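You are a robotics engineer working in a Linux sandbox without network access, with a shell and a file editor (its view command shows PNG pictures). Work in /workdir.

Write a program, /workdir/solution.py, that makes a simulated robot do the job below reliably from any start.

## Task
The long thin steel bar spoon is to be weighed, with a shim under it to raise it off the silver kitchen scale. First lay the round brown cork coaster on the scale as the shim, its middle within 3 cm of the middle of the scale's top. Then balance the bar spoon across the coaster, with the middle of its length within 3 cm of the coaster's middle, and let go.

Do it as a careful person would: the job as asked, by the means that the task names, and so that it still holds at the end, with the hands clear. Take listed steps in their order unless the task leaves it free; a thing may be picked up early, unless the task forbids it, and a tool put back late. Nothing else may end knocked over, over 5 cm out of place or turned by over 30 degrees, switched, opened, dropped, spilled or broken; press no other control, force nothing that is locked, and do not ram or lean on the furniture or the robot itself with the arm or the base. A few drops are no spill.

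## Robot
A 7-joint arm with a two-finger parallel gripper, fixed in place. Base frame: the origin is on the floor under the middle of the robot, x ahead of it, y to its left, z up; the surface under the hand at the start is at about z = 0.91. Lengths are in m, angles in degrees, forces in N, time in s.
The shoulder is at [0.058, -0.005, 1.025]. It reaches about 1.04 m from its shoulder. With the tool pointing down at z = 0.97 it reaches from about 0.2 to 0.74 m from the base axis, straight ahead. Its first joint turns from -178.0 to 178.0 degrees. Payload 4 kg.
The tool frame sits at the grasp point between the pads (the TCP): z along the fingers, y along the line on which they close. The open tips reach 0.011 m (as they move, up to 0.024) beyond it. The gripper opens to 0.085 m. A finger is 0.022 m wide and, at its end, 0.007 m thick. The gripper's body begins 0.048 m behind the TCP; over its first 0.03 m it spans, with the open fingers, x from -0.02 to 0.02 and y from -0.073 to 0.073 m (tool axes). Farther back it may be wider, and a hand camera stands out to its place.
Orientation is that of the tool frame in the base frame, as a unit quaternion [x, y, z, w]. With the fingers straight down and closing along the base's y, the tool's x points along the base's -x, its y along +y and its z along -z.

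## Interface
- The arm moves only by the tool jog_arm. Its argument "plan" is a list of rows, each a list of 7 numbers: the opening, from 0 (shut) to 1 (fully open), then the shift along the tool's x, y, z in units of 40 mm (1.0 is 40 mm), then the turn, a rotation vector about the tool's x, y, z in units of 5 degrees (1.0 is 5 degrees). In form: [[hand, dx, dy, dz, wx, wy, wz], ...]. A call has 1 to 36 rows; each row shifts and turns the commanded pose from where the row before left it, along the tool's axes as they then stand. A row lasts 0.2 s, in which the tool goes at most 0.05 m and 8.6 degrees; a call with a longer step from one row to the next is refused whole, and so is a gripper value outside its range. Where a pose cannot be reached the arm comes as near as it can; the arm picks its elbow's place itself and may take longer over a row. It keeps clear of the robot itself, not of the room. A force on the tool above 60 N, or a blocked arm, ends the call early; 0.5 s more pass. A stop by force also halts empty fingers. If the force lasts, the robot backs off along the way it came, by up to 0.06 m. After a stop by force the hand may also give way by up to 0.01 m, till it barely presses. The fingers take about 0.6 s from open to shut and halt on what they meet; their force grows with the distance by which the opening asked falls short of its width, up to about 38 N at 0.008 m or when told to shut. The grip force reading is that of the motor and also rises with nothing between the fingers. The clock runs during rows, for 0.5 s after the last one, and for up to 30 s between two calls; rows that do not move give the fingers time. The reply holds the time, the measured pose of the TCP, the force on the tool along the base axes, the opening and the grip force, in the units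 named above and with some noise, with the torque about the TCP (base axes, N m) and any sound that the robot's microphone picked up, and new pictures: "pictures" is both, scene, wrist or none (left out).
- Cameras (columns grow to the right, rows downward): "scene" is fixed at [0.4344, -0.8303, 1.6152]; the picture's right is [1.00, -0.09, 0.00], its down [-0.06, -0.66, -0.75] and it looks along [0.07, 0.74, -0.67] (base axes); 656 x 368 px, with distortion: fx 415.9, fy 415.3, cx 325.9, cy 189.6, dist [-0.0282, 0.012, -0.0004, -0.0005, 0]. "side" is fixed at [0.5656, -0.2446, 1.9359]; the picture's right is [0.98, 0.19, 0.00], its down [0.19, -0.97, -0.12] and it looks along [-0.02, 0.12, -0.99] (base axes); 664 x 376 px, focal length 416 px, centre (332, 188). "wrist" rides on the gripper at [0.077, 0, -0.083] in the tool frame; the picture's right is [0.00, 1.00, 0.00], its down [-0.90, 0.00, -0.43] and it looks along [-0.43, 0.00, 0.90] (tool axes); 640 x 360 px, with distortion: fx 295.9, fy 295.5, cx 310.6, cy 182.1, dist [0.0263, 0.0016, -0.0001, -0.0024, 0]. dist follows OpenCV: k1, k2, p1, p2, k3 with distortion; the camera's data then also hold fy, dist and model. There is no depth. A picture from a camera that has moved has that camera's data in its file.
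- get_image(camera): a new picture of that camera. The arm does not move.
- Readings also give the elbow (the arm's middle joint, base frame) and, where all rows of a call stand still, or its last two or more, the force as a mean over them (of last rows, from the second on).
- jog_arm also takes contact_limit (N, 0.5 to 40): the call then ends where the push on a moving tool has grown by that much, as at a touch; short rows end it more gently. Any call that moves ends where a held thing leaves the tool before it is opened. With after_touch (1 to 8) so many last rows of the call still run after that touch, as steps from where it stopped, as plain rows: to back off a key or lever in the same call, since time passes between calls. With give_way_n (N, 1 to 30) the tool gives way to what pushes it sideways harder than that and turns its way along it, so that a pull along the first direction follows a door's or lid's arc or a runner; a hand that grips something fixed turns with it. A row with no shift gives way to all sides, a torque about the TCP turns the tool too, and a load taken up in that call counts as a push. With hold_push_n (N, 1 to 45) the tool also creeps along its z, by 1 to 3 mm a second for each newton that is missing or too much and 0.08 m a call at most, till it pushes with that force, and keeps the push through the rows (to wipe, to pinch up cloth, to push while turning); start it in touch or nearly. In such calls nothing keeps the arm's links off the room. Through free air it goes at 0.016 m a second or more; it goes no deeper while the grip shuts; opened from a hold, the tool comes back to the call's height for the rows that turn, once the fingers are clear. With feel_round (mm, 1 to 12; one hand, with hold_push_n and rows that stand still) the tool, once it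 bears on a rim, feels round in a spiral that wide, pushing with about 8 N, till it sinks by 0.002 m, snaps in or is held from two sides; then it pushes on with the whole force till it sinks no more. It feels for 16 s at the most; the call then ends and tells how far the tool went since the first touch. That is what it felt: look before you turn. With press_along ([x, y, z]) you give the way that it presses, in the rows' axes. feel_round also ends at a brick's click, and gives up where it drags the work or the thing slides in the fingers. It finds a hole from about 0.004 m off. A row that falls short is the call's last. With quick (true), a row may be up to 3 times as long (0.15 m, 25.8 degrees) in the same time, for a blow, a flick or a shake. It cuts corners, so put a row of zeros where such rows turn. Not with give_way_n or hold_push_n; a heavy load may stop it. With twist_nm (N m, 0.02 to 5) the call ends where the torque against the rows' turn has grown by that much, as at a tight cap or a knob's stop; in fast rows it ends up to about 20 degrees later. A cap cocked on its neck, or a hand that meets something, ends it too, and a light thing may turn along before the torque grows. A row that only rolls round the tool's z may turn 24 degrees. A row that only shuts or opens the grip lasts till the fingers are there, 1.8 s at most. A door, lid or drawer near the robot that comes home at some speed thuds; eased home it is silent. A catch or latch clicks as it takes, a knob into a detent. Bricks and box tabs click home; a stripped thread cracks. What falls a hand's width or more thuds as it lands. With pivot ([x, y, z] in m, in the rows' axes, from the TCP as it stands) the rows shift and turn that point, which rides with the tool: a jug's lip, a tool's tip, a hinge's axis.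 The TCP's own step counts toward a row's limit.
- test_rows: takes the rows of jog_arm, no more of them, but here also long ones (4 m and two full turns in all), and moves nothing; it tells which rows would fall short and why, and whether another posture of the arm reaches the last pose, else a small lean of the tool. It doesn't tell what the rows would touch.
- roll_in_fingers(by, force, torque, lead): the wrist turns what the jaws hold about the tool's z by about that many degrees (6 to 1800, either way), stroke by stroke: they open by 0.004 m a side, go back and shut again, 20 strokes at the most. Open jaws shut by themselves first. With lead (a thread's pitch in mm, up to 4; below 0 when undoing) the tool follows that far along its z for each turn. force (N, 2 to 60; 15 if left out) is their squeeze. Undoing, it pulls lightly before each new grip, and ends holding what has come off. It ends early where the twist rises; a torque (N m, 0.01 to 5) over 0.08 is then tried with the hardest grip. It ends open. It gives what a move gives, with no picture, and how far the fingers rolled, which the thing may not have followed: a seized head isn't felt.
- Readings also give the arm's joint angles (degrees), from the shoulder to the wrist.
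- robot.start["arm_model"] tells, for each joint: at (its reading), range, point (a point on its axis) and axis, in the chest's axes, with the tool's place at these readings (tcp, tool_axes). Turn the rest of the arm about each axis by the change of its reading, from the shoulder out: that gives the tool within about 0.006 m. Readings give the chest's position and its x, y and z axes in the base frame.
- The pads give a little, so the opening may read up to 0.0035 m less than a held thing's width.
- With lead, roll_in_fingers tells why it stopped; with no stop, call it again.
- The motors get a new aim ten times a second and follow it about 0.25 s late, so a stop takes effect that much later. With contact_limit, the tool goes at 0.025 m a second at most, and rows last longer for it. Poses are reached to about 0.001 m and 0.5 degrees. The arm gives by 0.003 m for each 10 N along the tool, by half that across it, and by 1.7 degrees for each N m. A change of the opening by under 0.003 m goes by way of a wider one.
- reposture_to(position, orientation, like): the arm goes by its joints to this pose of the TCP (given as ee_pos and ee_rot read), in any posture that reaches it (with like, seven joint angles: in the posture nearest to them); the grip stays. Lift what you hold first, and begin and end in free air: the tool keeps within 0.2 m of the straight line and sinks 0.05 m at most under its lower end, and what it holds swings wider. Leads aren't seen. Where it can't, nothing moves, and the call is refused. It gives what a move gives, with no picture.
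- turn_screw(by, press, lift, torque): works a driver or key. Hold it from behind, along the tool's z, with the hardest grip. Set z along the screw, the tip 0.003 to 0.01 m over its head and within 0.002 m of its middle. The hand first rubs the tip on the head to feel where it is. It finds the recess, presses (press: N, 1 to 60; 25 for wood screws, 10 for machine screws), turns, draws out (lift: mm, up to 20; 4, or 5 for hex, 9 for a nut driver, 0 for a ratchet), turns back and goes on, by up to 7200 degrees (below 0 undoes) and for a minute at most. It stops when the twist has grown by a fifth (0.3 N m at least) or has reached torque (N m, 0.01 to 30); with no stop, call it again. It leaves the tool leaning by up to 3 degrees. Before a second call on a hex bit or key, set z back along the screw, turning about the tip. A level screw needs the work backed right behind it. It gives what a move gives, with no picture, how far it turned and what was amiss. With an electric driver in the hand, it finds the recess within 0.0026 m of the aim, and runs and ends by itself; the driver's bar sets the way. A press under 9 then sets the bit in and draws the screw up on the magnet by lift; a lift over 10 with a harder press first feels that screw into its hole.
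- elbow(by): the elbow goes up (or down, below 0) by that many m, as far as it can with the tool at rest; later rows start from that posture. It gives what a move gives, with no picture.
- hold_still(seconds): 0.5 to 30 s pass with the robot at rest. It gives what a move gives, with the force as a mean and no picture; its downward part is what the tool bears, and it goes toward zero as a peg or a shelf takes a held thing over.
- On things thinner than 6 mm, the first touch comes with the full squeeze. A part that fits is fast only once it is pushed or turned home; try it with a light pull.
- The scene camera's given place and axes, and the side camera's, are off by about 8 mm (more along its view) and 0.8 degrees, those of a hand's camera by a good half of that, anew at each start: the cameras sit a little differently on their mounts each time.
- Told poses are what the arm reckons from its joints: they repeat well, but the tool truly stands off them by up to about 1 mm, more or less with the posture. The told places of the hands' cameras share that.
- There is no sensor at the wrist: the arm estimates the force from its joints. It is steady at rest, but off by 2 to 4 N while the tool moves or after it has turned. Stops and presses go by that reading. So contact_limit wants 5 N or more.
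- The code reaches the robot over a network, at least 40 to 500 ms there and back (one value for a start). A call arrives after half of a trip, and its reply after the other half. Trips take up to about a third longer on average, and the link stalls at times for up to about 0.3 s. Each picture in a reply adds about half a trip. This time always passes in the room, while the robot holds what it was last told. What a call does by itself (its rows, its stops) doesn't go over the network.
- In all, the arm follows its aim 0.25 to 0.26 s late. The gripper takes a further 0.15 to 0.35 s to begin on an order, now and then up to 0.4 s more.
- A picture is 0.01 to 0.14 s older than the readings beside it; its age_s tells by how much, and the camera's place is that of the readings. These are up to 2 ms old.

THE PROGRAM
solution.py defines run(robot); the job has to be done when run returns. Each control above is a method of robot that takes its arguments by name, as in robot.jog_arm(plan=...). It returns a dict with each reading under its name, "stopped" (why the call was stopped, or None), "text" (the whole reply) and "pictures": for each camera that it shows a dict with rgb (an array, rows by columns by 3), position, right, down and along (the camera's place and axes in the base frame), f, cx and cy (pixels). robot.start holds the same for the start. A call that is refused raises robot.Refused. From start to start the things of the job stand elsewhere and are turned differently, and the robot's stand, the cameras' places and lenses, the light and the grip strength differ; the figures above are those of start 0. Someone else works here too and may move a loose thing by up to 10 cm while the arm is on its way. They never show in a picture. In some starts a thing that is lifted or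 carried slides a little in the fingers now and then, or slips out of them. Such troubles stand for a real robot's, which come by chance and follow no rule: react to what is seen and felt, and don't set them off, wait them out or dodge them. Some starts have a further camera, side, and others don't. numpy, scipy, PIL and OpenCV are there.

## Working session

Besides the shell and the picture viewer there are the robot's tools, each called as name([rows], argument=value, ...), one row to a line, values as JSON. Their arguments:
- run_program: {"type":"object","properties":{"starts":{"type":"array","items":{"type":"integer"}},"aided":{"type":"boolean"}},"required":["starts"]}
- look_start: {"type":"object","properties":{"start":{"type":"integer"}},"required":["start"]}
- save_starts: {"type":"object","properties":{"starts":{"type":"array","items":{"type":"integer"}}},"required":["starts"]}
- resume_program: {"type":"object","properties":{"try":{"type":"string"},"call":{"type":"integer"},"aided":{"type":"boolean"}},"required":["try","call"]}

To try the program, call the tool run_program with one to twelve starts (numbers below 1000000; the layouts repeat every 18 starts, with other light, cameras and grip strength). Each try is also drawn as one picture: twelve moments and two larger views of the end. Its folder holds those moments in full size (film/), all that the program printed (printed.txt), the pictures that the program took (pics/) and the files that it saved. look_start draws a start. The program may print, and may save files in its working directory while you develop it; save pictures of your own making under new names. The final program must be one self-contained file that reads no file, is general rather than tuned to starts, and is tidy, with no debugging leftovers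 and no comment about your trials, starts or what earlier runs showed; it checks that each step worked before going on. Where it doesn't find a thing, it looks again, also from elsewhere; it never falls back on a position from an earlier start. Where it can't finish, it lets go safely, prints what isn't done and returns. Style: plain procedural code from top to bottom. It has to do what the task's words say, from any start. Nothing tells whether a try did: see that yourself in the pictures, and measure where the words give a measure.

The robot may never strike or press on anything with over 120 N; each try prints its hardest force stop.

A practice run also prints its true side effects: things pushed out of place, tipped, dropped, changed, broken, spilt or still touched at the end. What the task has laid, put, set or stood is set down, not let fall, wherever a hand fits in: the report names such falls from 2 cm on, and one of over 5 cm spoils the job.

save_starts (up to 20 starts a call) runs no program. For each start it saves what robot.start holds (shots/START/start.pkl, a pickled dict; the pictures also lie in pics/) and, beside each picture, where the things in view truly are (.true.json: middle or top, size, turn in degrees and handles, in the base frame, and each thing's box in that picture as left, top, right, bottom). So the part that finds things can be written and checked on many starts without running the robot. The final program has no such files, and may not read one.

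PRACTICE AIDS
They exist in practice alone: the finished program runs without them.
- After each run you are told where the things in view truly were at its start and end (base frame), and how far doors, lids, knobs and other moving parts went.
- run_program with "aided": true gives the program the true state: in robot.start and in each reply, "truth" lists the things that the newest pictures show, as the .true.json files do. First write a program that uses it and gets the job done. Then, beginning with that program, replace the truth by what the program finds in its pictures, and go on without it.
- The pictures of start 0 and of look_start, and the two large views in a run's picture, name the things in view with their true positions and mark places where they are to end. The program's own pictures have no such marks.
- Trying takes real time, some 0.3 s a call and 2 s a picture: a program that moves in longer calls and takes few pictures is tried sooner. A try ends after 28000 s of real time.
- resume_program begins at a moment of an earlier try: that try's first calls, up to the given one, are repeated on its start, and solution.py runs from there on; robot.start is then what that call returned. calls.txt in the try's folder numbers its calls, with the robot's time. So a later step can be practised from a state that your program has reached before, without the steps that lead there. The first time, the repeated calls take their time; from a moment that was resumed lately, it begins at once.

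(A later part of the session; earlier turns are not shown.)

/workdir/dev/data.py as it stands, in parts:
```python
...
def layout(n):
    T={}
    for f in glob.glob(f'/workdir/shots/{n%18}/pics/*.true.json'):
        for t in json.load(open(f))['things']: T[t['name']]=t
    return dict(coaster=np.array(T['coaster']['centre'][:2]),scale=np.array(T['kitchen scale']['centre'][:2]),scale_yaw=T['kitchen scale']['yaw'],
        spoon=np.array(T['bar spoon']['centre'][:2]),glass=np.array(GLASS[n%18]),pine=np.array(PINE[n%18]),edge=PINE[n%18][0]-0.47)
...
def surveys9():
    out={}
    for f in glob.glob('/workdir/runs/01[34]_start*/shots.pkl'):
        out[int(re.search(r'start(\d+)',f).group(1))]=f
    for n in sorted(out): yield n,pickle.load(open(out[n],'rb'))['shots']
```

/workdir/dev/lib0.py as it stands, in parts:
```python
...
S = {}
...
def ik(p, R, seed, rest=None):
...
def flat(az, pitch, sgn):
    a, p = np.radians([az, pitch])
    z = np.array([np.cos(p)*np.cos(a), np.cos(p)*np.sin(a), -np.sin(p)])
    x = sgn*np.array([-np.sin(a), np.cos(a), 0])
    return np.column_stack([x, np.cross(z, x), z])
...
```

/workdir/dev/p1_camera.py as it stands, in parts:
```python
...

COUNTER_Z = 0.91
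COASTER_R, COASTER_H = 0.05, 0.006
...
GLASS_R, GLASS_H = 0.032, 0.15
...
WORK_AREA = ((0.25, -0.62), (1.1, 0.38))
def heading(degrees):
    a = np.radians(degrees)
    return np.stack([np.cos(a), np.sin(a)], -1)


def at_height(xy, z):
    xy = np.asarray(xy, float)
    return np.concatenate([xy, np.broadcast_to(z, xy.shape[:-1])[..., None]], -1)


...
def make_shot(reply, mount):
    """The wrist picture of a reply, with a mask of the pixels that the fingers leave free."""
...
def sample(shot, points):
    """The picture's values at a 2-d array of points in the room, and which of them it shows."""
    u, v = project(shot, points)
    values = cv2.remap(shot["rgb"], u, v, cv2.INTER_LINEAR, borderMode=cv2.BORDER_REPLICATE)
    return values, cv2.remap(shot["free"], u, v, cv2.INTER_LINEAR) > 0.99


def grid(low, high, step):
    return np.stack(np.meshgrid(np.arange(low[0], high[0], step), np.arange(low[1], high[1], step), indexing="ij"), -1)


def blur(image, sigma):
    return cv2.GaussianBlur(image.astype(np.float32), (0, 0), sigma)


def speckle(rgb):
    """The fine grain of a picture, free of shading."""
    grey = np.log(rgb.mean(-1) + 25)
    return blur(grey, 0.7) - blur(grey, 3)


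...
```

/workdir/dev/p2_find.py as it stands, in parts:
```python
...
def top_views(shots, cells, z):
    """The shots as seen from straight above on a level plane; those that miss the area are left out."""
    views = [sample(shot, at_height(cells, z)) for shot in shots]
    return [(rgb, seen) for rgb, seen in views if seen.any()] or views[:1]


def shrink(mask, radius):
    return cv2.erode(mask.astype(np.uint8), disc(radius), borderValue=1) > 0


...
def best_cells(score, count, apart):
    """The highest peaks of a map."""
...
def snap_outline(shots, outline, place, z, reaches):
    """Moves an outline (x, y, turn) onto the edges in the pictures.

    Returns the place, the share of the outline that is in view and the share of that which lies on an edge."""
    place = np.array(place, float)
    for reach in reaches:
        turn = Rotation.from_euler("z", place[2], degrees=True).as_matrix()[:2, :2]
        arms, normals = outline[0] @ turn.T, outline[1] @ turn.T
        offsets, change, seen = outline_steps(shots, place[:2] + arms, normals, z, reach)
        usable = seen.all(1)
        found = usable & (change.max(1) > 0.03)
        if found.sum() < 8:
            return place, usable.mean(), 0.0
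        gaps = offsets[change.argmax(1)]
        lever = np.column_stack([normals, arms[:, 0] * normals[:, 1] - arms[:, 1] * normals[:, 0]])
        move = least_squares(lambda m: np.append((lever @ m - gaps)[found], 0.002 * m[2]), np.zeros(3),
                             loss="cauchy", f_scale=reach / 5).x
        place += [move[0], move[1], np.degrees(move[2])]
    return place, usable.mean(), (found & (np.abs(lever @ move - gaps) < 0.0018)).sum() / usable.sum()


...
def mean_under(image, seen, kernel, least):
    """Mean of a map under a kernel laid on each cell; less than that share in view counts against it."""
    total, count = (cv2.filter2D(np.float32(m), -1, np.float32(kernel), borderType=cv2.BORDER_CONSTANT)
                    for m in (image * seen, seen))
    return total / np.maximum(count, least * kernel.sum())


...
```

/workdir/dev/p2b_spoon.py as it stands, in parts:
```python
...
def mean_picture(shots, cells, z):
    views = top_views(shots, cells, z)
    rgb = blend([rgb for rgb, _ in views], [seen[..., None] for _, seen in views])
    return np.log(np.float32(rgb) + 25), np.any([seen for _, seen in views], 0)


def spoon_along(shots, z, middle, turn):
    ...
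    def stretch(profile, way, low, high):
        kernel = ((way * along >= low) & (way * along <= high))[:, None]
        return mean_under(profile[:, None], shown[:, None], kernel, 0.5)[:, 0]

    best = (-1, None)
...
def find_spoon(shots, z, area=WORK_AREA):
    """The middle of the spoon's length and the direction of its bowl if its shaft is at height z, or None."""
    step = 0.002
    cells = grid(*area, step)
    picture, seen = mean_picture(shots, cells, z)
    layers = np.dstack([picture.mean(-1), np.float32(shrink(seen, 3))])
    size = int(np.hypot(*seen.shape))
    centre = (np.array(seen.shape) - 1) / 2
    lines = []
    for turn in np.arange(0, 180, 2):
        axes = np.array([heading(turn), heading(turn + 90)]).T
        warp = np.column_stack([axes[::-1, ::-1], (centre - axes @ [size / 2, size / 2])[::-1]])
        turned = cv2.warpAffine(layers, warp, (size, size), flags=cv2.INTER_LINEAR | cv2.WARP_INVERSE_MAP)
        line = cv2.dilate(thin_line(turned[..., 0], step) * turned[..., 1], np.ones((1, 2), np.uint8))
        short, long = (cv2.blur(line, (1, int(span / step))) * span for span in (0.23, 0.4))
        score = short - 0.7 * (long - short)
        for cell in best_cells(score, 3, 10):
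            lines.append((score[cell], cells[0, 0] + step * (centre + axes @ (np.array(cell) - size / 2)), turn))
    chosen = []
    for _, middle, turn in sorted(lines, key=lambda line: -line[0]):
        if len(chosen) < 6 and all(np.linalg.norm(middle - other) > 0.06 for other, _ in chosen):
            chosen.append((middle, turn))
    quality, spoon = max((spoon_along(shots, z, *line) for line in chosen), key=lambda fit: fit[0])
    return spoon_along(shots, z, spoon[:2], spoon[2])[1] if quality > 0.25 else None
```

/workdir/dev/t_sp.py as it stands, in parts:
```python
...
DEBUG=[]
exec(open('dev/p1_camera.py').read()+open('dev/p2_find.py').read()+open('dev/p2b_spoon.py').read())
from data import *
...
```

View /workdir/dev/m.png

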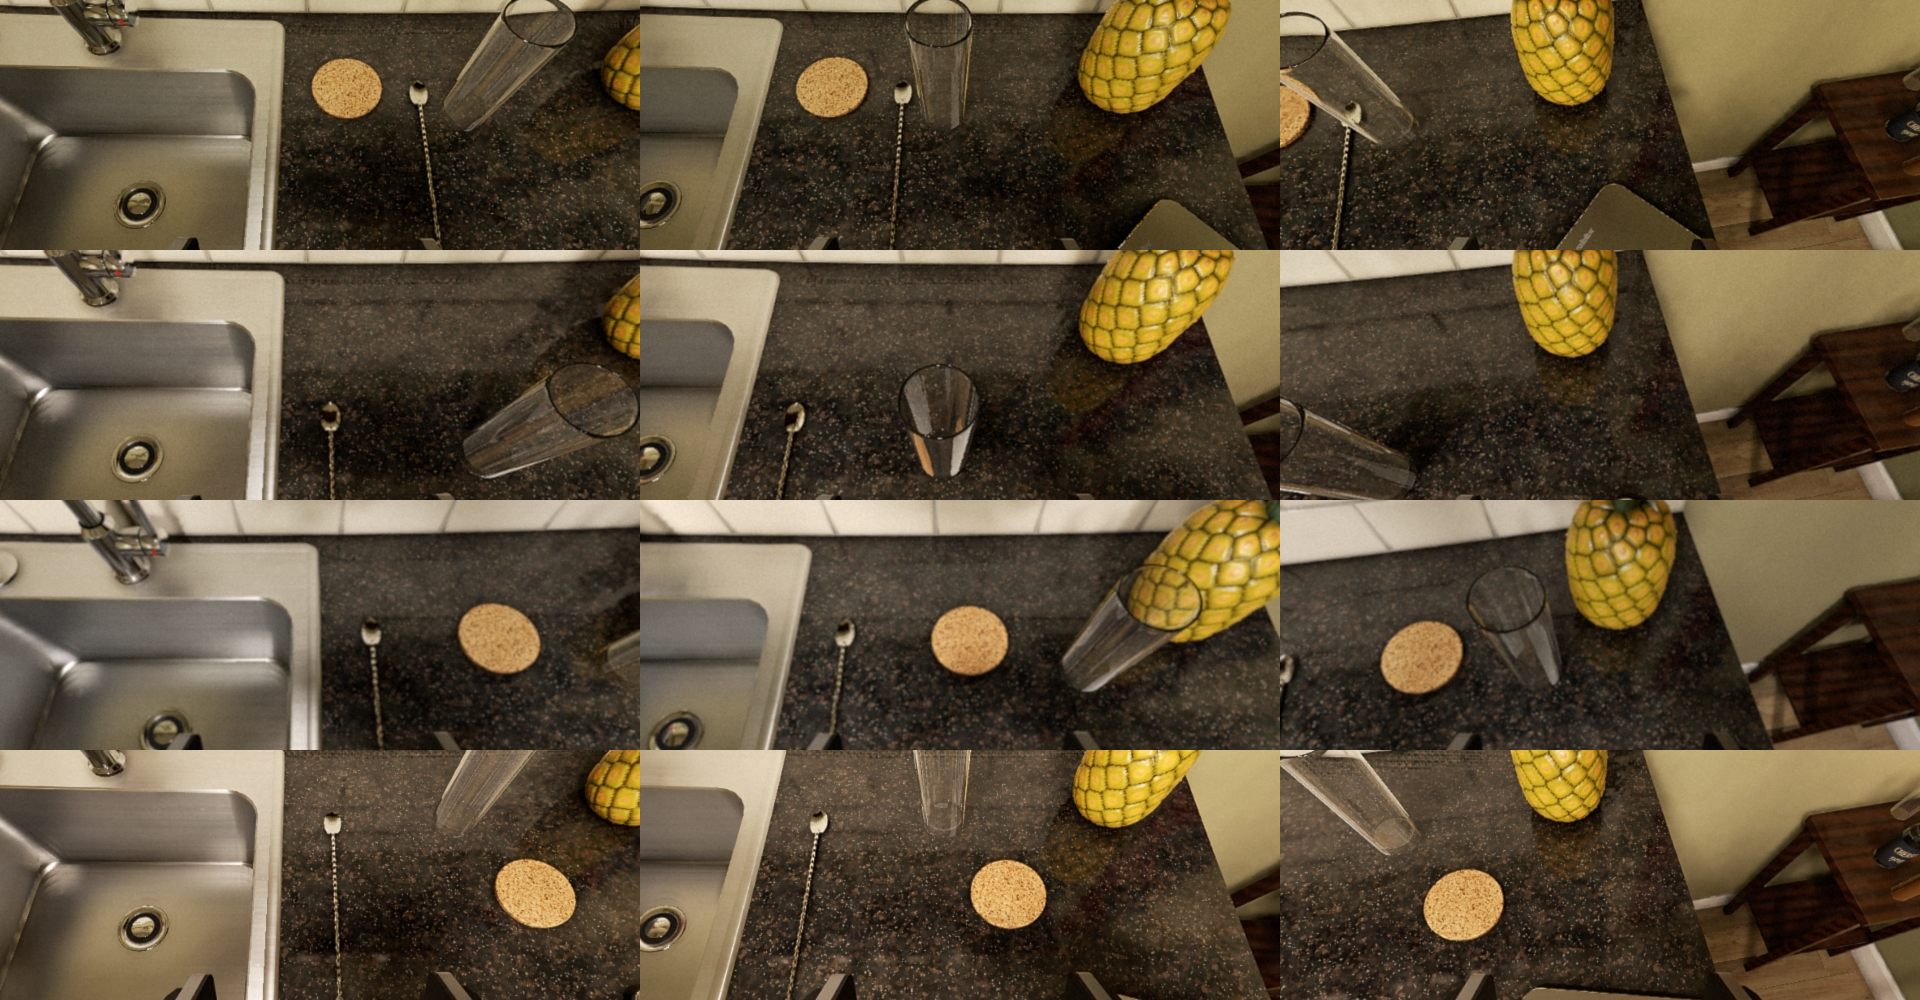

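```bash
cd /workdir; python3 - <<'E'
s=open('dev/p2b_spoon.py').read()
s=s.replace('''        kernel = ((way * along >= low) & (way * along <= high))[:, None]
        return mean_under(profile[:, None], shown[:, None], kernel, 0.5)[:, 0]
''','''        kernel = 1.0 * ((way * along >= low) & (way * along <= high))
        return np.correlate(profile * shown, kernel, "same") / np.maximum(np.correlate(shown, kernel, "same"), kernel.sum() / 2)
''').replace("quality > 0.25","quality > 0.3")
open('dev/p2b_spoon.py','w').write(s)
E
cat > dev/p2c_room.py <<'E'


def find_edge(shots):
    """The counter's front edge as x = a + b y: where the grain that all views agree on begins."""
    step = 0.0015
    cells = grid((0.22, -0.3), (0.62, 0.2), step)
    views = top_views(shots, cells, COUNTER_Z)
    grains, seens = [speckle(rgb) for rgb, _ in views], [shrink(seen, 3) for _, seen in views]
    agree, paired = np.zeros(cells.shape[:2]), np.zeros(cells.shape[:2])
    for a in range(len(views)):
        for b in range(a):
            both = seens[a] & seens[b]
            agree += both * blur(grains[a] * grains[b], 2) / (blur(grains[a] ** 2 + grains[b] ** 2, 2) / 2 + 0.001)
            paired += both
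    profile = ndimage.uniform_filter1d(agree.sum(1) / (paired.sum(1) + 20), 15)
    rough = cells[8 + np.argmax(profile[16:] - profile[:-16]), 0, 0]
    return snap_edge(shots, np.array([rough + 0.003, 0.0]), -0.05, 0.25, (0.012, 0.005))


def snap_edge(shots, edge, y, half, reaches):
    """The edge, fitted anew to the pictures along a stretch about y; None if it doesn't show there."""
    span = np.linspace(-half, half, 120)
    outline = np.column_stack([0 * span, span]), np.tile([1.0, 0.0], (len(span), 1))
    place, in_view, on_edge = snap_outline(shots, outline, [edge_x(edge, y), y, -np.degrees(edge[1])], COUNTER_Z, reaches)
    slope = -np.radians(place[2])
    DEBUG.append(('edge', round(in_view, 2), round(on_edge, 2)))
    return np.array([place[0] - slope * place[1], slope]) if in_view > 0.3 and on_edge > 0.5 else None


def edge_x(edge, y):
    return edge[0] + edge[1] * y


def bare_counter(shots, cells, edge):
    """Where the dark stone shows in at least one view."""
    views = top_views(shots, cells, COUNTER_Z)
    darkest = np.min([np.where(seen, blur(rgb.mean(-1), 1), 999) for rgb, seen in views], 0)
    inside = cells[..., 0] - edge_x(edge, cells[..., 1])
    stone = np.median(darkest[(inside > 0) & (inside < 0.5) & (np.abs(cells[..., 1] + 0.1) < 0.2)])
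    return darkest / stone


def upright_edges(shot, places):
    """How clearly an upright line as tall as the glass shows at each place, and whether the place is in view."""
    foot, above = shot["eye"][:2], shot["eye"][2] - COUNTER_Z
    turns, spans = np.arange(-180, 180, 0.25), np.arange(np.log(0.04), np.log(2), 0.01)
    rgb, seen = sample(shot, at_height(foot + np.exp(spans)[:, None, None] * heading(turns), COUNTER_Z))
    slopes = [np.abs(ndimage.gaussian_filter(np.log(rgb.mean(-1) + 25), (5, 1.3), order=order)) for order in ((0, 1), (1, 0))]
    edges = np.clip(cv2.dilate(slopes[0] - 2 * slopes[1], np.ones((1, 3), np.uint8)) / 0.05, 0, 1) * seen
    length = int(np.log(above / (above - GLASS_H)) / 0.01)
    total, count = (cv2.blur(np.float32(image), (1, length), anchor=(0, 0)) for image in (edges, seen))
    way = places - foot
    column = np.float32((np.degrees(np.arctan2(way[..., 1], way[..., 0])) + 180) / 0.25)
    row = np.float32((np.log(np.linalg.norm(way, axis=-1) + 1e-6) - spans[0]) / 0.01)
    total, count = (cv2.remap(image, column, row, cv2.INTER_LINEAR) for image in (total, count))
    return total / np.maximum(count, 0.3), count > 0.3


def find_glass(shots, edge):
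    """Where the clear tall glass stands, found by its two walls; None if there is none."""
    cells = grid((edge[0] + 0.04, -0.55), (edge[0] + COUNTER_DEPTH - 0.04, 0.3), 0.003)
    scores, seens = [], []
    for shot in shots:
        way = cells - shot["eye"][:2]
        across = way[..., ::-1] * [-1, 1] / np.linalg.norm(way, axis=-1, keepdims=True)
        offsets = (-GLASS_R + 0.004, GLASS_R - 0.004, -GLASS_R - 0.01, GLASS_R + 0.01)
        edges, seen = (np.split(image, 4) for image in upright_edges(shot, np.vstack([cells + k * across for k in offsets])))
        scores.append(np.sqrt(edges[0] * edges[1]) - (edges[2] + edges[3]) / 4)
        seens.append(seen[0] & seen[1])
    score = blur(sum(s * w for s, w in zip(scores, seens)) / (np.sum(seens, 0) + 1.5), 1)
    cell, other = best_cells(score, 2, 25)
    DEBUG.append(('glass', cells[cell].round(3), round(score[cell], 2), cells[other].round(3), round(score[other], 2)))
    return cells[cell] if score[cell] > 0.1 else None


def find_fruit(shots, edge):
    """Where the yellow pineapple stands; None if there is none."""
    cells = grid((edge[0] + 0.04, -0.6), (edge[0] + COUNTER_DEPTH, 0.35), 0.005)
    score = 0
    for height in (0.03, 0.06, 0.09, 0.12):
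        views = top_views(shots, cells, COUNTER_Z + height)
        yellows = []
        for rgb, seen in views:
            red, green, blue = np.moveaxis(blur(rgb, 1) + 1, -1, 0)
            yellows.append(seen * (green > 1.9 * blue) * (green > 0.7 * red) * (green > 60))
        score += blur(np.sum(yellows, 0) / (np.sum([seen for _, seen in views], 0) + 0.7), 5) / 4
    cell, other = best_cells(score, 2, 30)
    DEBUG.append(('fruit', cells[cell].round(3), round(score[cell], 2), cells[other].round(3), round(score[other], 2)))
    return cells[cell] if score[cell] > 0.4 else None
E
sed -i 's/^COUNTER_Z = 0.91/COUNTER_Z, COUNTER_DEPTH = 0.91, 0.62/' dev/p1_camera.py
cat > dev/t_room.py <<'E'
import sys,time; sys.path.insert(0,'dev')
DEBUG=[]
exec(''.join(open(f'dev/{p}.py').read() for p in 'p1_camera p2_find p2b_spoon p2c_room'.split()))
from data import *
np.set_printoptions(precision=3,suppress=True,linewidth=150,legacy='1.25')
M=pickle.load(open('dev/mounts.pkl','rb')); out=[]
for n,rs in surveys9():
    if sys.argv[1:] and n not in map(int,sys.argv[1:]): continue
    shots=[make_shot(r,M[n]) for r in rs]; L=layout(n); DEBUG.clear(); t=time.time()
    e=find_edge(shots); ee=np.array([L['edge'],0]); find_glass(shots,ee); find_fruit(shots,ee)
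    print(n,None if e is None else ((e-ee)*1000).round(1),DEBUG[0][1:],((DEBUG[1][1]-L['glass'])*1000).round(),DEBUG[1][2:],((DEBUG[2][1]-L['pine'])*1000).round(),DEBUG[2][2:],round(time.time()-t,1))
    out.append(bare_counter(shots,grid(*WORK_AREA,0.004),ee)[::-1,::-1])
im=np.vstack([np.hstack(out[k:k+6]) for k in range(0,len(out),6)])
cv2.imwrite('dev/m.png',np.dstack([(im>1.5)*255,(im>2)*255,(im>2.5)*255]).astype(np.uint8))
E
python3 dev/t_room.py
```

```text
36 [-35.3   2.9] (1.0, 0.84) [-5.  2.] (0.37, array([ 0.921, -0.34 ]), 0.24) [-15.   5.] (0.68, array([ 0.94, -0.48]), 0.1) 3.2
37 [-1.4 -1.3] (1.0, 1.0) [-3.  0.] (0.47, array([ 0.935, -0.37 ]), 0.18) [-35.  15.] (0.61, array([ 0.59 , -0.445]), 0.09) 2.5
38 [0.7 3. ] (1.0, 0.83) [-2.  1.] (0.4, array([ 0.93 , -0.346]), 0.21) [-20.   5.] (0.67, array([ 0.94, -0.48]), 0.09) 1.6
39 [-3.4 -1.1] (1.0, 0.99) [-2.  1.] (0.45, array([ 0.911, -0.238]), 0.25) [-40.  15.] (0.56, array([ 0.96, -0.47]), 0.03) 1.9
40 [20.3 -0.6] (1.0, 0.99) [ 1. -2.] (0.53, array([ 0.918, -0.448]), 0.22) [-10.   5.] (0.69, array([ 0.995, -0.465]), 0.15) 2.4
41 [ 2.7 -2.8] (1.0, 1.0) [4. 3.] (0.5, array([ 0.932, -0.292]), 0.22) [-40.  15.] (0.54, array([ 0.955, -0.52 ]), 0.04) 1.9
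42 [-15.7   3.9] (1.0, 0.92) [-2. -4.] (0.44, array([ 0.853, -0.382]), 0.21) [-10.   0.] (0.7, array([ 0.945, -0.405]), 0.14) 1.5
43 [-0.   0.3] (1.0, 0.91) [1. 3.] (0.41, array([ 0.894, -0.319]), 0.22) [-25.   5.] (0.62, array([ 0.935, -0.48 ]), 0.07) 1.6
44 [-14.    1.6] (1.0, 0.96) [-2. -3.] (0.51, array([ 0.918, -0.379]), 0.23) [-10.   5.] (0.7, array([ 0.995, -0.39 ]), 0.12) 1.6
45 [-2.7  0.2] (1.0, 0.81) [-3. -1.] (0.47, array([ 0.924, -0.343]), 0.25) [-15.   5.] (0.69, array([ 0.565, -0.315]), 0.13) 1.5
46 [-1.9  2.6] (1.0, 0.99) [ 1. -1.] (0.58, array([ 0.921, -0.382]), 0.23) [-15.   5.] (0.7, array([ 0.95, -0.48]), 0.1) 2.0
47 [2.1 1.8] (1.0, 0.85) [-1. -1.] (0.5, array([ 0.924, -0.343]), 0.21) [-15.   5.] (0.68, array([ 0.945, -0.48 ]), 0.1) 1.7
48 [-16.9   2.8] (1.0, 0.84) [-1. -3.] (0.51, array([ 0.463, -0.445]), 0.15) [-10.   5.] (0.72, array([ 0.945, -0.33 ]), 0.12) 1.9
49 [-1.9  3. ] (1.0, 0.82) [-2. -2.] (0.52, array([ 0.927, -0.346]), 0.23) [-10.  10.] (0.6, array([ 0.925, -0.475]), 0.08) 1.9
50 [-0.4  0.2] (1.0, 0.78) [1. 0.] (0.44, array([0.733, 0.143]), 0.19) [-5.  5.] (0.68, array([ 0.95 , -0.475]), 0.16) 2.8
51 [-1.3 -0.6] (1.0, 0.98) [-2. -1.] (0.37, array([ 0.893, -0.31 ]), 0.17) [-35.  10.] (0.6, array([ 0.805, -0.115]), 0.02) 2.1
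52 [15.2  1. ] (1.0, 0.81) [1. 2.] (0.57, array([ 0.856, -0.382]), 0.19) [-10.   5.] (0.68, array([ 0.945, -0.405]), 0.12) 2.0
53 [-1.3 -1.3] (1.0, 1.0) [-2. -1.] (0.48, array([ 0.53 , -0.517]), 0.17) [-40.  10.] (0.57, array([ 0.96 , -0.475]), 0.03) 1.9
54 [-3.1  1.1] (1.0, 0.98) [-5. -1.] (0.43, array([ 0.432, -0.442]), 0.18) [-20.   5.] (0.67, array([ 0.985, -0.385]), 0.13) 2.6
61 [-4.7  0.5] (1.0, 0.91) [-2.  3.] (0.39, array([ 0.888, -0.319]), 0.21) [-25.   5.] (0.66, array([ 0.605, -0.23 ]), 0.1) 1.7
63 [-2.   1.2] (1.0, 0.84) [ 0. -1.] (0.44, array([ 0.915, -0.379]), 0.23) [-20.   5.] (0.66, array([ 0.94, -0.48]), 0.1) 1.8
68 [10.2  0.9] (1.0, 0.84) [1. 0.] (0.48, array([ 0.907, -0.466]), 0.21) [-10.   5.] (0.68, array([ 0.945, -0.46 ]), 0.13) 1.6
69 [-1.5  1.2] (1.0, 1.0) [-2. -4.] (0.33, array([ 0.938, -0.316]), 0.16) [-40.  10.] (0.6, array([ 0.535, -0.53 ]), 0.09) 2.1
71 [-4.1 -1.1] (1.0, 1.0) [-2.  2.] (0.5, array([ 0.95 , -0.292]), 0.19) [-35.  10.] (0.6, array([ 0.965, -0.475]), 0.04) 2.4
```

View /workdir/dev/m.png

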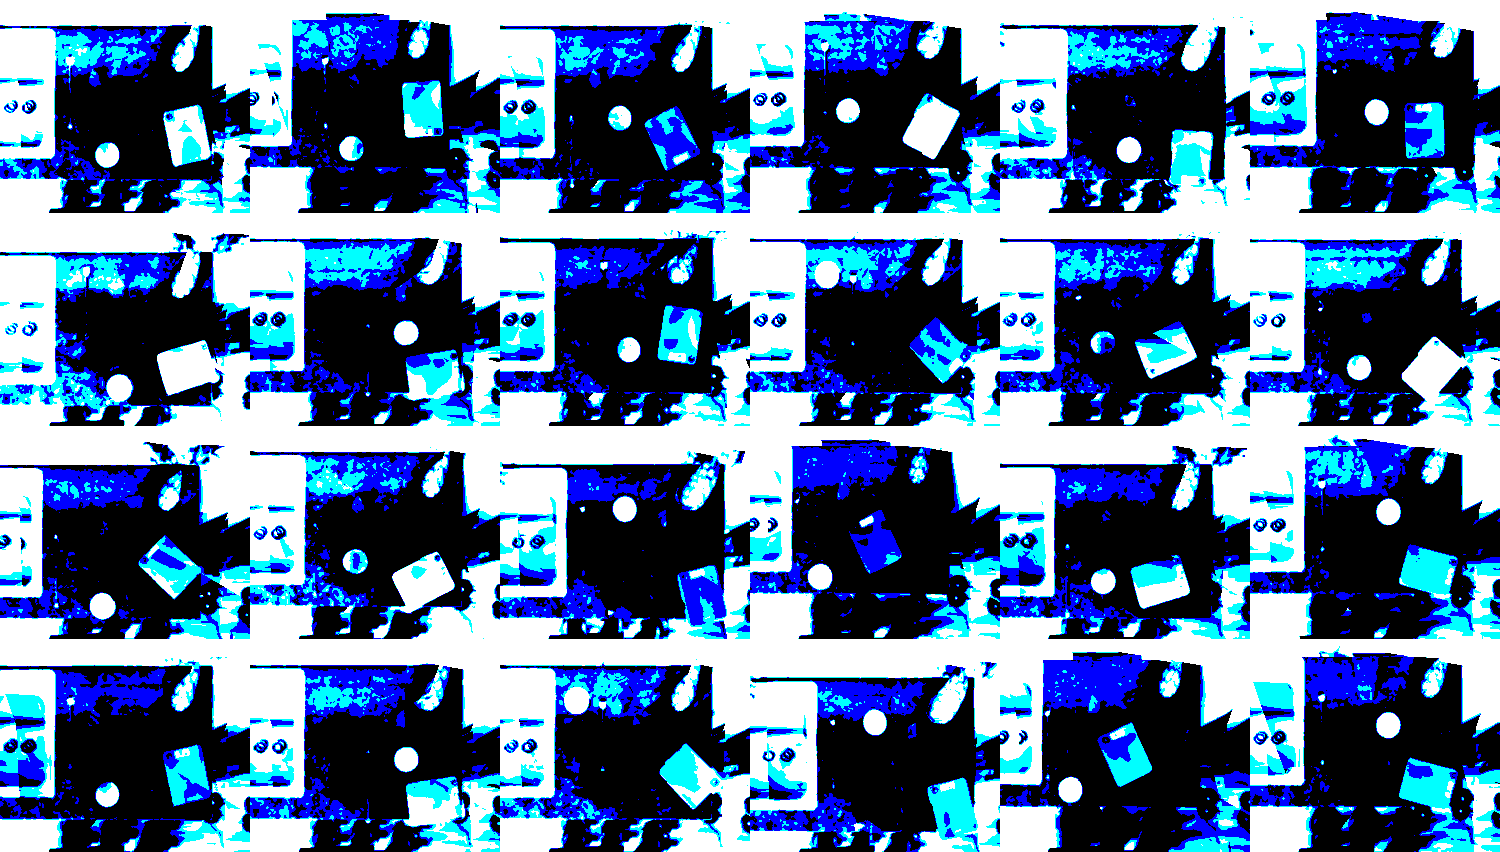

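```bash
cd /workdir; cat > dev/t_edge.py <<'E'
import sys,time; sys.path.insert(0,'dev')
DEBUG=[]
exec(''.join(open(f'dev/{p}.py').read() for p in 'p1_camera p2_find p2b_spoon p2c_room'.split()))
from data import *
M=pickle.load(open('dev/mounts.pkl','rb')); out=[]
for n,rs in surveys9():
    if sys.argv[1:] and n not in map(int,sys.argv[1:]): continue
    shots=[make_shot(r,M[n]) for r in rs]; L=layout(n)
    e=find_edge(shots)
    cells=grid((L['edge']-0.07,-0.5),(L['edge']+0.0699,0.3),0.001)
    im=np.exp(mean_picture(shots,cells,COUNTER_Z)[0])-25
    im=im*1.5; im[70,:60]=(0,255,0); im[int(round((e[0]-L['edge'])*1000+70)),60:120]=(255,0,0)
    out.append(im[::-1,::-1])
cv2.imwrite('dev/m.png',np.hstack([np.vstack(out[:4]),np.vstack(out[4:])]).clip(0,255).astype(np.uint8)[:,:,::-1])
E
python3 dev/t_edge.py 36 54 40 42 44 50 52 68
```

```text
(no output)
```

View /workdir/dev/m.png

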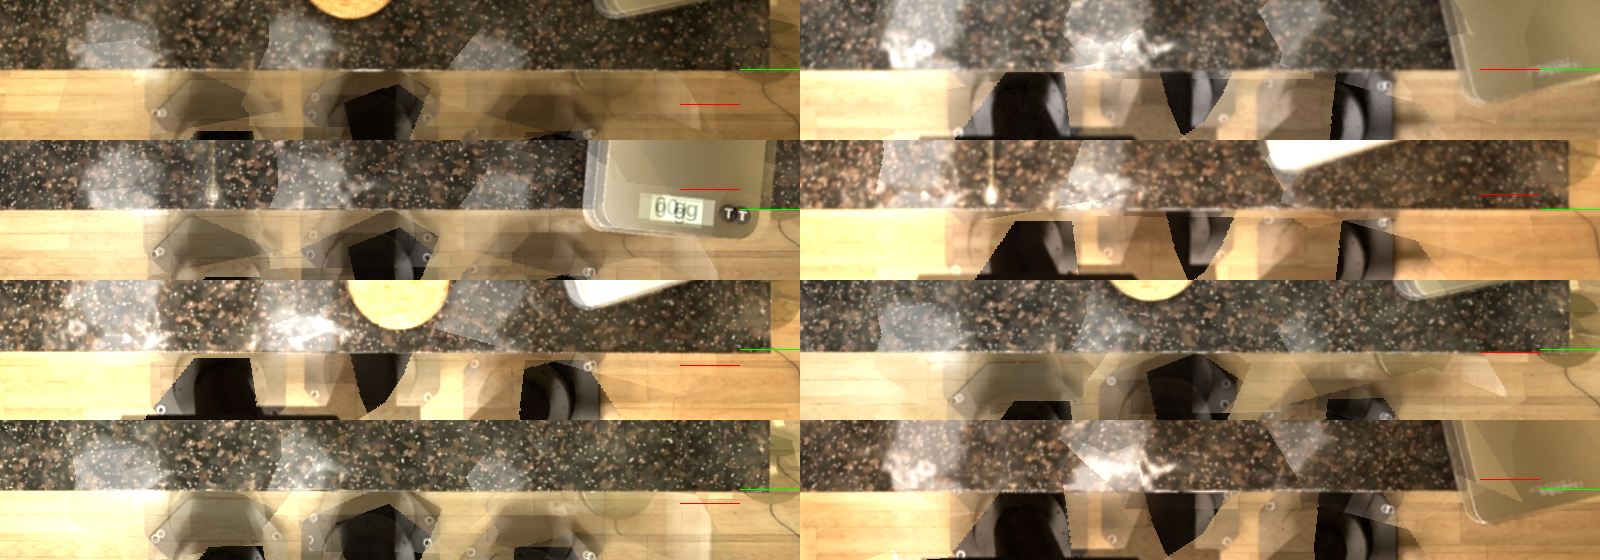

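```bash
cd /workdir; sed -i 's/np.append((lever @ m - gaps)\[found\], 0.002 \* m\[2\])/np.append((lever @ m - gaps)[found], [0.1, 0.1, 0.01] * m)/' dev/p2_find.py; grep -n "0.1, 0.1" dev/p2_find.py; python3 dev/t_room.py | cut -c1-40
```

```text
67:        move = least_squares(lambda m: np.append((lever @ m - gaps)[found], [0.1, 0.1, 0.01] * m), np.zeros(3),
36 [-0.1  1.8] (1.0, 0.92) [-5.  2.] (0.
37 [-2.  -1.3] (1.0, 1.0) [-3.  0.] (0.4
38 [-0.4  3. ] (1.0, 0.83) [-2.  1.] (0.
39 [-2.9 -1.2] (1.0, 0.99) [-2.  1.] (0.
40 [-0.2 -0.5] (1.0, 0.99) [ 1. -2.] (0.
41 [-0.3 -2.8] (1.0, 1.0) [4. 3.] (0.5, 
42 [-2.9  3.6] (1.0, 0.94) [-2. -4.] (0.
43 [0.  0.3] (1.0, 0.91) [1. 3.] (0.41, 
44 [-1.4  1.9] (1.0, 1.0) [-2. -3.] (0.5
45 [-1.7  0.2] (1.0, 0.81) [-3. -1.] (0.
46 [-0.8  2.6] (1.0, 0.99) [ 1. -1.] (0.
47 [-2.   1.6] (1.0, 0.85) [-1. -1.] (0.
48 [-2.3  2.8] (1.0, 0.84) [-1. -3.] (0.
49 [-2.2  3. ] (1.0, 0.82) [-2. -2.] (0.
50 [-0.9  1.1] (1.0, 0.82) [1. 0.] (0.44
51 [-1.5 -0.7] (1.0, 0.98) [-2. -1.] (0.
52 [-0.   0.3] (1.0, 0.81) [1. 2.] (0.57
53 [-1.3 -1.3] (1.0, 0.99) [-2. -1.] (0.
54 [-3.1  0.9] (1.0, 0.97) [-5. -1.] (0.
61 [-2.   0.6] (1.0, 0.91) [-2.  3.] (0.
63 [-1.6  1.2] (1.0, 0.84) [ 0. -1.] (0.
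68 [-2.4  0.9] (1.0, 0.84) [1. 0.] (0.48
69 [-1.4  1.2] (1.0, 1.0) [-2. -4.] (0.3
71 [-2.6 -1.1] (1.0, 1.0) [-2.  2.] (0.5
```

```bash
cd /workdir; cat dev/e4.py dev/e5.py; cut -c1-200 runs/009_start1/printed.txt | head -30; grep -rh -i "fall short" runs/*/printed.txt | head -3 | cut -c1-600; python3 - <<'E'
import pickle
s=pickle.load(open('/workdir/runs/013_start36/shots.pkl','rb'))
print(s['start']['arm_model']['range']); print({k:v for k,v in s['shots'][0].items() if k not in('pictures','truth','text')})
E
```

```text
def run(robot):
    init(robot)
    p = np.array([0.48, -0.05, 1.1]); R = top(0, 0)
    q = ik(p, R, [-12, 0, 0, 90, 0, 60, 0]); print(q)
    repost(p, R, q)
    c = np.array(truth('coaster', robot.start)['centre'])
    for k in range(6):
        move([c[0]+0.05, c[1], 0.96], R, grip=1, pictures='wrist')
        c0, c = c, np.array(truth('coaster')['centre']); print(c)
        if np.linalg.norm(c-c0) < 0.002: break
    z = 0.9235
    move([c[0]+0.05, c[1], z], R, step=0.01)
    edge = 0.426
    move([edge+0.014+0.037, -0.06, z], R, step=0.008, pictures='both')
    print(truth('coaster'))
    move([edge+0.056, -0.06, z], R)
    move([edge+0.056, -0.06, 1.02], R, pictures='wrist')
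    c = np.array(truth('coaster')['centre']); print(c)
    az = 40
    G = flat(az, 0, 1)
    tip = c - 0.026*G[:,2] + 0.008*G[:,0]
    g = tip - 0.024*G[:,2]
    pre = g - 0.06*G[:,2]
    up = pre + [0,0,0.12]
    swing(up, G, [-70,40,0,130,-65,95,-95], grip=0.35)
    move(pre, G, pictures='both')
    move(g, G, step=0.01, pictures='both')
    print(truth('coaster'))
    grip(0, pictures='both')
    print(truth('coaster'))
    move(g+[0,0,0.03], G, step=0.01, pictures='both')
    print(truth('coaster'))
    G2 = flat(az, 35, 1)
    move(g+[0.03,0,0.12], G2, step=0.01, turn=4, pictures='both')
    print(truth('coaster'))
    s = np.array(truth('kitchen scale', robot.start)['centre']); s[2] = 0.928
    # far edge on the scale
    G3 = flat(10, 35, 1)
    h = np.array([np.cos(np.radians(10)), np.sin(np.radians(10)), 0])
    far = s + 0.05*h
    t = far - G3[:,2]*(0.05+0.026+0.024) + 0.008*G3[:,0] + [0,0,0.005]
    move(t+[0,0,0.04], G3, step=0.02, turn=4, pictures='both')
    print(truth('coaster'))
    move(t, G3, step=0.008, pictures='both')
    print(truth('coaster'))
    grip(0.3, pictures='both')
    print(truth('coaster'))
    t2 = t.copy(); t2[2] = 0.928+0.024*np.sin(np.radians(35))+(0.0128+0.007)*np.cos(np.radians(35))+0.003
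    move(t2-0.01*h, G3, step=0.005, pictures='both')
    print(truth('coaster'))
    move(t2-0.05*h, G3, step=0.005, pictures='both')
    print(truth('coaster'))
    move(t2-0.05*h+[0,0,0.08], G3, pictures='both')
    print(truth('coaster'))
def run(robot):
    init(robot); S['grip'] = 0.3
    sp = np.array([0.734, 0.074, 0.914]); c = np.array([0.659,-0.305,0.931])
    move(S['cmd'][0]+[-0.05,0,0.08])
    R = top(0, 12)
    swing([0.6,0.074,1.1], top(0,35), [5,10,0,90,0,60,0], pictures='wrist')
    move([0.72,0.074,1.0], top(0,30), pictures='wrist'); print(truth('bar spoon'))
    sp = np.array(truth('bar spoon')['centre'])
    g = sp + [-0.005,0,0]; g[2] = 0.91; g = g - 0.024*R[:,2] + [0,0,0.011*np.sin(np.radians(12))]
    move(g+[0,0,0.008], R, step=0.02, pictures='wrist'); print(truth('bar spoon'))
    move(g+[0,0,-0.01], R, step=0.003, contact_limit=6)
    g[2] = pose()[0][2]+0.0008
    move(g, R)
    grip(0, pictures='wrist'); print(truth('bar spoon'))
    move(g+[0,0,0.04], R, step=0.01, pictures='wrist'); print(truth('bar spoon'))
    move(g+[-0.2,0,0.06], R, step=0.02, pictures='wrist'); print(truth('bar spoon'))
    Rz = Rot.from_euler('z',-70,degrees=True).as_matrix()
    R2 = Rz@R
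    t = c + Rz@(g-sp); t[2] = g[2]+0.024
    move([0.53,-0.2,1.0], R, step=0.02)
    move(t+[0,0,0.04], R2, step=0.02, turn=5, pictures='wrist'); print(truth('bar spoon'))
    move(t+[0,0,-0.01], R2, step=0.003, contact_limit=5, pictures='wrist'); print(truth('bar spoon'), t)
    p = pose()[0]; move(p+[0,0,0.0005], R2)
    grip(0.2, pictures='wrist'); print(truth('bar spoon'))
    move(p+[0,0,0.1], R2, step=0.01, pictures='wrist'); print(truth('bar spoon'))
    print(robot.hold_still(seconds=5)['text'][:20])
    move(p+[0,0,0.16], Rz@top(0,25), step=0.02, pictures='both'); print(truth('bar spoon'))
[-8.9181 15.1728 -2.6449 78.7718  0.6943 86.0704  6.321 ]
repost: t=7.6 p=[ 0.4797 -0.0504  1.1   ] z=[ 0.004 -0.002 -1.   ] F=[-2.5, -1.0, 7.3] w=0.0851 gf=0.1 stop=None q=[-7.8, 14.9, -1.2, 79.1, 0.4, 85.8, 6.8]
move: t=9.4 p=[ 0.5564 -0.03    0.9602] z=[-0.004 -0.002 -1.   ] F=[-0.8, -2.1, 7.1] w=0.0851 gf=0.1 stop=None q=[-4.5, 29.7, -1.5, 82.9, 0.9, 67.7, 3.1]
[ 0.506 -0.03   0.913]
move: t=10.8 p=[ 0.5563 -0.03    0.924 ] z=[-0.004 -0.    -1.   ] F=[-2.6, -2.1, 9.1] w=0.0851 gf=0.0 stop=None q=[-4.5, 31.8, -1.5, 86.6, 0.9, 61.8, 3.0]
move: t=13.5 p=[ 0.4771 -0.0604  0.924 ] z=[-0.002 -0.    -1.   ] F=[-1.4, -1.4, 6.5] w=0.0851 gf=0.0 stop=None q=[-9.4, 22.9, -1.4, 101.8, 0.6, 55.3, 7.9]
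{'name': 'coaster', 'centre': [0.441, -0.06, 0.913], 'size': [0.1, 0.1, 0.006], 'yaw': -178.0, 'tilt': 0, 'foot_top_z': [0.91, 0.916]}
move: t=14.4 p=[ 0.4814 -0.0599  0.9241] z=[-0.002 -0.    -1.   ] F=[-0.9, -1.8, 7.2] w=0.0851 gf=0.1 stop=None q=[-9.2, 23.4, -1.3, 100.9, 0.7, 55.8, 7.8]
move: t=15.7 p=[ 0.4816 -0.0597  1.0205] z=[ 0.  0. -1.] F=[-1.2, -0.6, 7.0] w=0.0851 gf=0.1 stop=None q=[-9.2, 17.5, -1.3, 90.2, 0.4, 72.2, 8.0]
[ 0.441 -0.06   0.913]
swing [-9.2 17.5 -1.3 90.2  0.4 72.2  8. ] [-77.1608  40.846    4.6936 129.6378 -59.9852  97.5028 -96.7465]
swing: t=25.3 p=[ 0.3516 -0.1247  1.0337] z=[0.7633 0.646  0.0019] F=[-0.8, -3.2, -0.5] w=0.03 gf=0.0 stop=None q=[-69.4, 41.4, 15.3, 129.8, -60.2, 103.7, -93.4]
move: t=26.7 p=[ 0.3509 -0.1243  0.9128] z=[0.7645 0.6445 0.0075] F=[-2.0, -2.9, -2.1] w=0.03 gf=0.0 stop=None q=[-70.5, 62.7, 13.2, 126.3, -61.6, 96.9, -77.0]
move: t=28.5 p=[ 0.3974 -0.0858  0.9131] z=[0.7642 0.645  0.0025] F=[-1.9, -3.5, -1.3] w=0.03 gf=0.0 stop=None q=[-64.2, 62.8, 8.3, 130.7, -70.5, 92.9, -75.0]
{'name': 'coaster', 'centre': [0.441, -0.06, 0.913], 'size': [0.1, 0.1, 0.006], 'yaw': -178.0, 'tilt': 0, 'foot_top_z': [0.91, 0.916]}
grip: t=29.9 p=[ 0.3973 -0.0859  0.9133] z=[0.7645 0.6446 0.0038] F=[-1.5, -3.7, 0.2] w=0.0061 gf=33.6 stop=None q=[-64.2, 62.8, 8.3, 130.8, -70.6, 92.9, -75.0]
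{'name': 'coaster', 'centre': [0.441, -0.06, 0.913], 'size': [0.1, 0.1, 0.006], 'yaw': -178.0, 'tilt': 1, 'foot_top_z': [0.91, 0.917]}
move: t=31.4 p=[ 0.3975 -0.0855  0.9441] z=[0.7654 0.6436 0.0006] F=[0.1, -4.6, -3.9] w=0.0061 gf=33.4 stop=None q=[-63.9, 57.2, 8.9, 132.6, -70.1, 94.0, -78.5]
{'name': 'coaster', 'centre': [0.441, -0.06, 0.944], 'size': [0.1, 0.1, 0.006], 'yaw': -178.0, 'tilt': 0, 'foot_top_z': [0.94, 0.947]}
move: t=34.0 p=[ 0.4277 -0.0855  1.0336] z=[ 0.6277  0.5233 -0.5764] F=[1.4, -1.6, -2.2] w=0.0061 gf=32.8 stop=None q=[-40.9, 11.3, 16.8, 125.0, -62.3, 72.0, -136.1]
{'name': 'coaster', 'centre': [0.465, -0.066, 1.005], 'size': [0.1, 0.1, 0.006], 'yaw': 176.0, 'tilt': 35, 'foot_top_z': [0.962, 1.047]}
move: t=37.7 p=[ 0.6245 -0.3026  1.0304] z=[ 0.8055  0.1395 -0.576 ] F=[-3.5, -1.6, -2.7] w=0.0061 gf=33.4 stop=None q=[-35.1, 30.5, 19.0, 95.6, -79.6, 54.7, -159.8]
{'name': 'coaster', 'centre': [0.669, -0.304, 0.999], 'size': [0.1, 0.1, 0.006], 'yaw': 147.0, 'tilt': 35, 'foot_top_z': [0.956, 1.042]}
move: t=39.6 p=[ 0.6237 -0.3021  0.9904] z=[ 0.806   0.139  -0.5754] F=[-1.1, -0.5, -1.5] w=0.0061 gf=33.8 stop=None q=[-36.2, 33.8, 17.4, 98.7, -84.7, 53.3, -152.2]
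{'name': 'coaster', 'centre': [0.668, -0.303, 0.959], 'size': [0.1, 0.1, 0.006], 'yaw': 147.0, 'tilt': 35, 'foot_top_z': [0.917, 1.002]}
grip: t=40.9 p=[ 0.6237 -0.3019  0.9905] z=[ 0.8049  0.1394 -0.5769] F=[-0.8, -0.2, -1.3] w=0.0258 gf=0.0 stop=None q=[-36.2, 33.8, 17.5, 98.6, -84.6, 53.3, -152.2]
{'name': 'coaster', 'centre': [0.665, -0.304, 0.955], 'size': [0.1, 0.1, 0.006], 'yaw': 148.0, 'tilt': 30, 'foot_top_z': [0.917, 0.993]}
move: t=42.9 p=[ 0.6129 -0.3039  0.9612] z=[ 0.8049  0.1394 -0.5769] F=[-1.4, 0.6, -1.6] w=0.0258 gf=0.1 stop=None q=[-37.8, 36.0, 16.6, 101.4, -88.2, 53.5, -145.7]
{'name': 'coaster', 'centre': [0.66, -0.305, 0.94], 'size': [0.1, 0.1, 0.006], 'yaw': 151.0, 'tilt': 11, 'foot_top_z': [0.924, 0.956]}
move: t=45.3 p=[ 0.5742 -0.3112  0.9615] z=[ 0.806   0.139  -0.5754] F=[-1.5, -2.0, -2.3] w=0.0258 gf=0.2 stop=None q=[-41.3, 34.2, 17.6, 105.3, -87.0, 56.5, -142.2]
{'stopped': None, 'text': 'would fall short: row 1, 2 (row 1: joint 4 at its end (1 is at the shoulder); short by 0.051 m and 69.0 degrees; another posture of the arm reaches the last pose)', 'would fall short': 'row 1, 2 (row 1: joint 4 at its end (1 is at the shoulder); short by 0.051 m and 69.0 degrees; another posture of the arm reaches the last pose)', 'truth': [{'name': 'coaster', 'centre': [0.469, -0.05, 0.913], 'size': [0.1, 0.1, 0.006], 'yaw': 176.0, 'tilt': 0, 'foot_top_z': [0.91, 0.916]}, {'name': 'kitchen scale', 'centre': [0.657, -0.305, 0.919], 'size': [0.17, 0.22, 0.018], 'yaw':
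[[-175.0, 175.0], [-126.0, 126.0], [-175.0, 175.0], [2.0, 145.0], [-175.0, 175.0], [-117.0, 117.0], [-175.0, 175.0]]
{'stopped': None, 'time_s': 7.7, 'ee_pos': [0.3997, -0.0996, 1.1899], 'ee_rot': [0.993, 0.0, 0.122, 0.002], 'ft_force': [2.5, 1.1, -6.7], 'mean force': [2.58, 1.13, -6.69], 'ft_torque': [-0.74, -0.44, -0.28], 'width': 0.0851, 'gripper_force': 0.0, 'joint angles': [-14.2, -4.0, 5.8, 85.7, -4.2, 85.1, 19.9], 'elbow': [0.0309, 0.0019, 1.445], "joints allow a turn about the tool's z of": [190.0, -150.0], 'chest position': [0.0001, -0.0001, 1.0249], 'chest axes': [[1.0, 0.0, 0.0], [0.0, 1.0, 0.0], [0.0, 0.0, 1.0]]}
```

```bash
cd /workdir; cat > dev/t_ik.py <<'E'
import sys; sys.path.insert(0,'dev')
exec(open('dev/lib0.py').read())
class R: pass
r=R(); r.start=pickle.load(open('/workdir/runs/013_start36/shots.pkl','rb'))['start']; S['robot']=r
np.set_printoptions(precision=0)
def f(q): return '   none'.ljust(38) if q is None else ' '.join(f'{v:5.0f}' for v in q[[0,1,3,4,5,6]]).ljust(38)
print('pinch')
for e in (0.33,0.43):
  for y in (0.05,0,-0.05,-0.1,-0.2,-0.3):
    o=[]
    for az in (25,40,55):
        G=flat(az,0,1); p=np.array([e-0.012,y-0.015,0.913])-0.024*G[:,2]
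        w=p-0.31*G[:,2]; d=np.linalg.norm(w-[0.058,-0.005,1.025])
        o.append(f'{d:.2f}'+f(ik(p,G,[-64,63,8,131,-70,93,-75])))
    print(e,y,*o)
print('raised')
for e in (0.33,0.43):
  for y in (0.05,-0.05,-0.2):
    o=[]
    for az in (25,40,55):
        G=flat(az,35,1); p=np.array([e+0.03,y-0.015,1.0])-0.024*G[:,2]
        w=p-0.31*G[:,2]; d=np.linalg.norm(w-[0.058,-0.005,1.025])
        o.append(f'{d:.2f}'+f(ik(p,G,[-41,11,17,125,-62,72,-136])))
    print(e,y,*o)
print('set')
for s in ((.632,-.119),(.657,-.305),(.55,-.374),(.424,-.423),(.479,-.256),(.72,-.38),(.42,-.18)):
    o=[]
    for az in (10,25,40,55):
        G=flat(az,35,1); p=np.array([s[0],s[1],0.99])-0.035*G[:,2]*[1,1,0]
        w=p-0.31*G[:,2]; d=np.linalg.norm(w-[0.058,-0.005,1.025])
        o.append(f'{d:.2f}'+f(ik(p,G,[-36,33,17,98,-84,53,-152])))
    print(s,*o)
E
python3 dev/t_ik.py
```

```text
pinch
0.33 0.05 0.16   none                                0.21   none                                0.27  -66    66   140   -54    83   -63   
0.33 0 0.19   none                                0.25   none                                0.31  -67    63   132   -51    90   -71   
0.33 -0.05 0.23   none                                0.30  -77    65   135   -53    91   -67    0.36  -68    62   124   -49    96   -78   
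0.33 -0.1 0.28  -86    66   138   -58    92   -62    0.34  -77    63   126   -53    97   -75    0.41  -69    62   115   -48   103   -84   
0.33 -0.2 0.37  -84    63   121   -61   103   -80    0.44  -78    63   108   -55   108   -89    0.50  -72    65    95   -50   115   -95   
0.33 -0.3 0.47  -84    64   102   -66   110   -97    0.54  -82    67    87   -59   115  -106    0.60   none                               
0.43 0.05 0.16   none                                0.23   none                                0.31  -53    63   133   -71    88   -74   
0.43 0 0.20   none                                0.27  -61    66   139   -75    89   -64    0.35  -56    62   125   -66    92   -82   
0.43 -0.05 0.24   none                                0.31  -64    63   132   -71    92   -74    0.39  -58    61   118   -63    97   -88   
0.43 -0.1 0.28  -70    65   138   -78    94   -66    0.36  -66    62   123   -69    96   -83    0.43  -60    62   109   -61   102   -94   
0.43 -0.2 0.37  -73    62   121   -76    99   -86    0.45  -69    63   105   -68   104   -97    0.52  -64    66    90   -61   112  -106   
0.43 -0.3 0.47  -76    63   102   -77   103  -102    0.55  -72    67    84   -70   111  -112    0.62  -74    73    65   -59   115  -124   
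raised
0.33 0.05 0.19   none                                0.23   none                                0.29  -40     6   137   -55    74  -126   
0.33 -0.05 0.25   none                                0.30  -50     9   134   -54    77  -124    0.36  -49    16   124   -49    84  -122   
0.33 -0.2 0.37  -60    18   122   -58    81  -127    0.43  -60    25   110   -52    90  -124    0.49  -59    31    98   -46    98  -122   
0.43 0.05 0.24   none                                0.29  -29     6   137   -77    56  -135    0.35  -31    14   126   -65    68  -134   
0.43 -0.05 0.29  -37     6   137   -78    56  -135    0.35  -39    14   126   -66    69  -133    0.41  -40    22   114   -58    79  -132   
0.43 -0.2 0.40  -49    21   117   -68    73  -136    0.46  -51    28   104   -60    84  -134    0.53  -51    35    90   -53    94  -133   
set
(0.632, -0.119) 0.37  -20    21   123  -106    38  -137    0.42  -29    26   112   -85    52  -143    0.49  -33    33    99   -72    66  -145    0.56  -34    41    83   -63    81  -146   
(0.657, -0.305) 0.50  -37    35    97   -84    54  -153    0.56  -42    42    82   -74    70  -154    0.63  -45    51    62   -68    86  -156    0.70  -46    64    34   -68   103  -162   
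(0.55, -0.374) 0.49  -50    35    98   -78    66  -147    0.56  -54    43    81   -70    81  -148    0.63  -56    52    62   -65    95  -149    0.70  -57    64    35   -65   111  -154   
(0.424, -0.423) 0.50  -64    36    96   -71    79  -140    0.57  -67    44    80   -64    92  -141    0.63  -68    52    61   -60   105  -141    0.70   none                               
(0.479, -0.256) 0.36  -48    21   123   -80    62  -134    0.43  -52    28   110   -69    74  -134    0.50  -54    35    96   -60    86  -134    0.57  -54    43    80   -54    97  -134   
(0.72, -0.38) 0.59  -38    46    74   -80    58  -166    0.66  -44    55    54   -74    76  -168    0.73   none                                0.80   none                               
(0.42, -0.18) 0.28  -49    11   139   -78    61  -126    0.34  -53    19   127   -66    72  -126    0.41  -55    26   114   -58    82  -126    0.47  -54    33   101   -50    90  -125   
```

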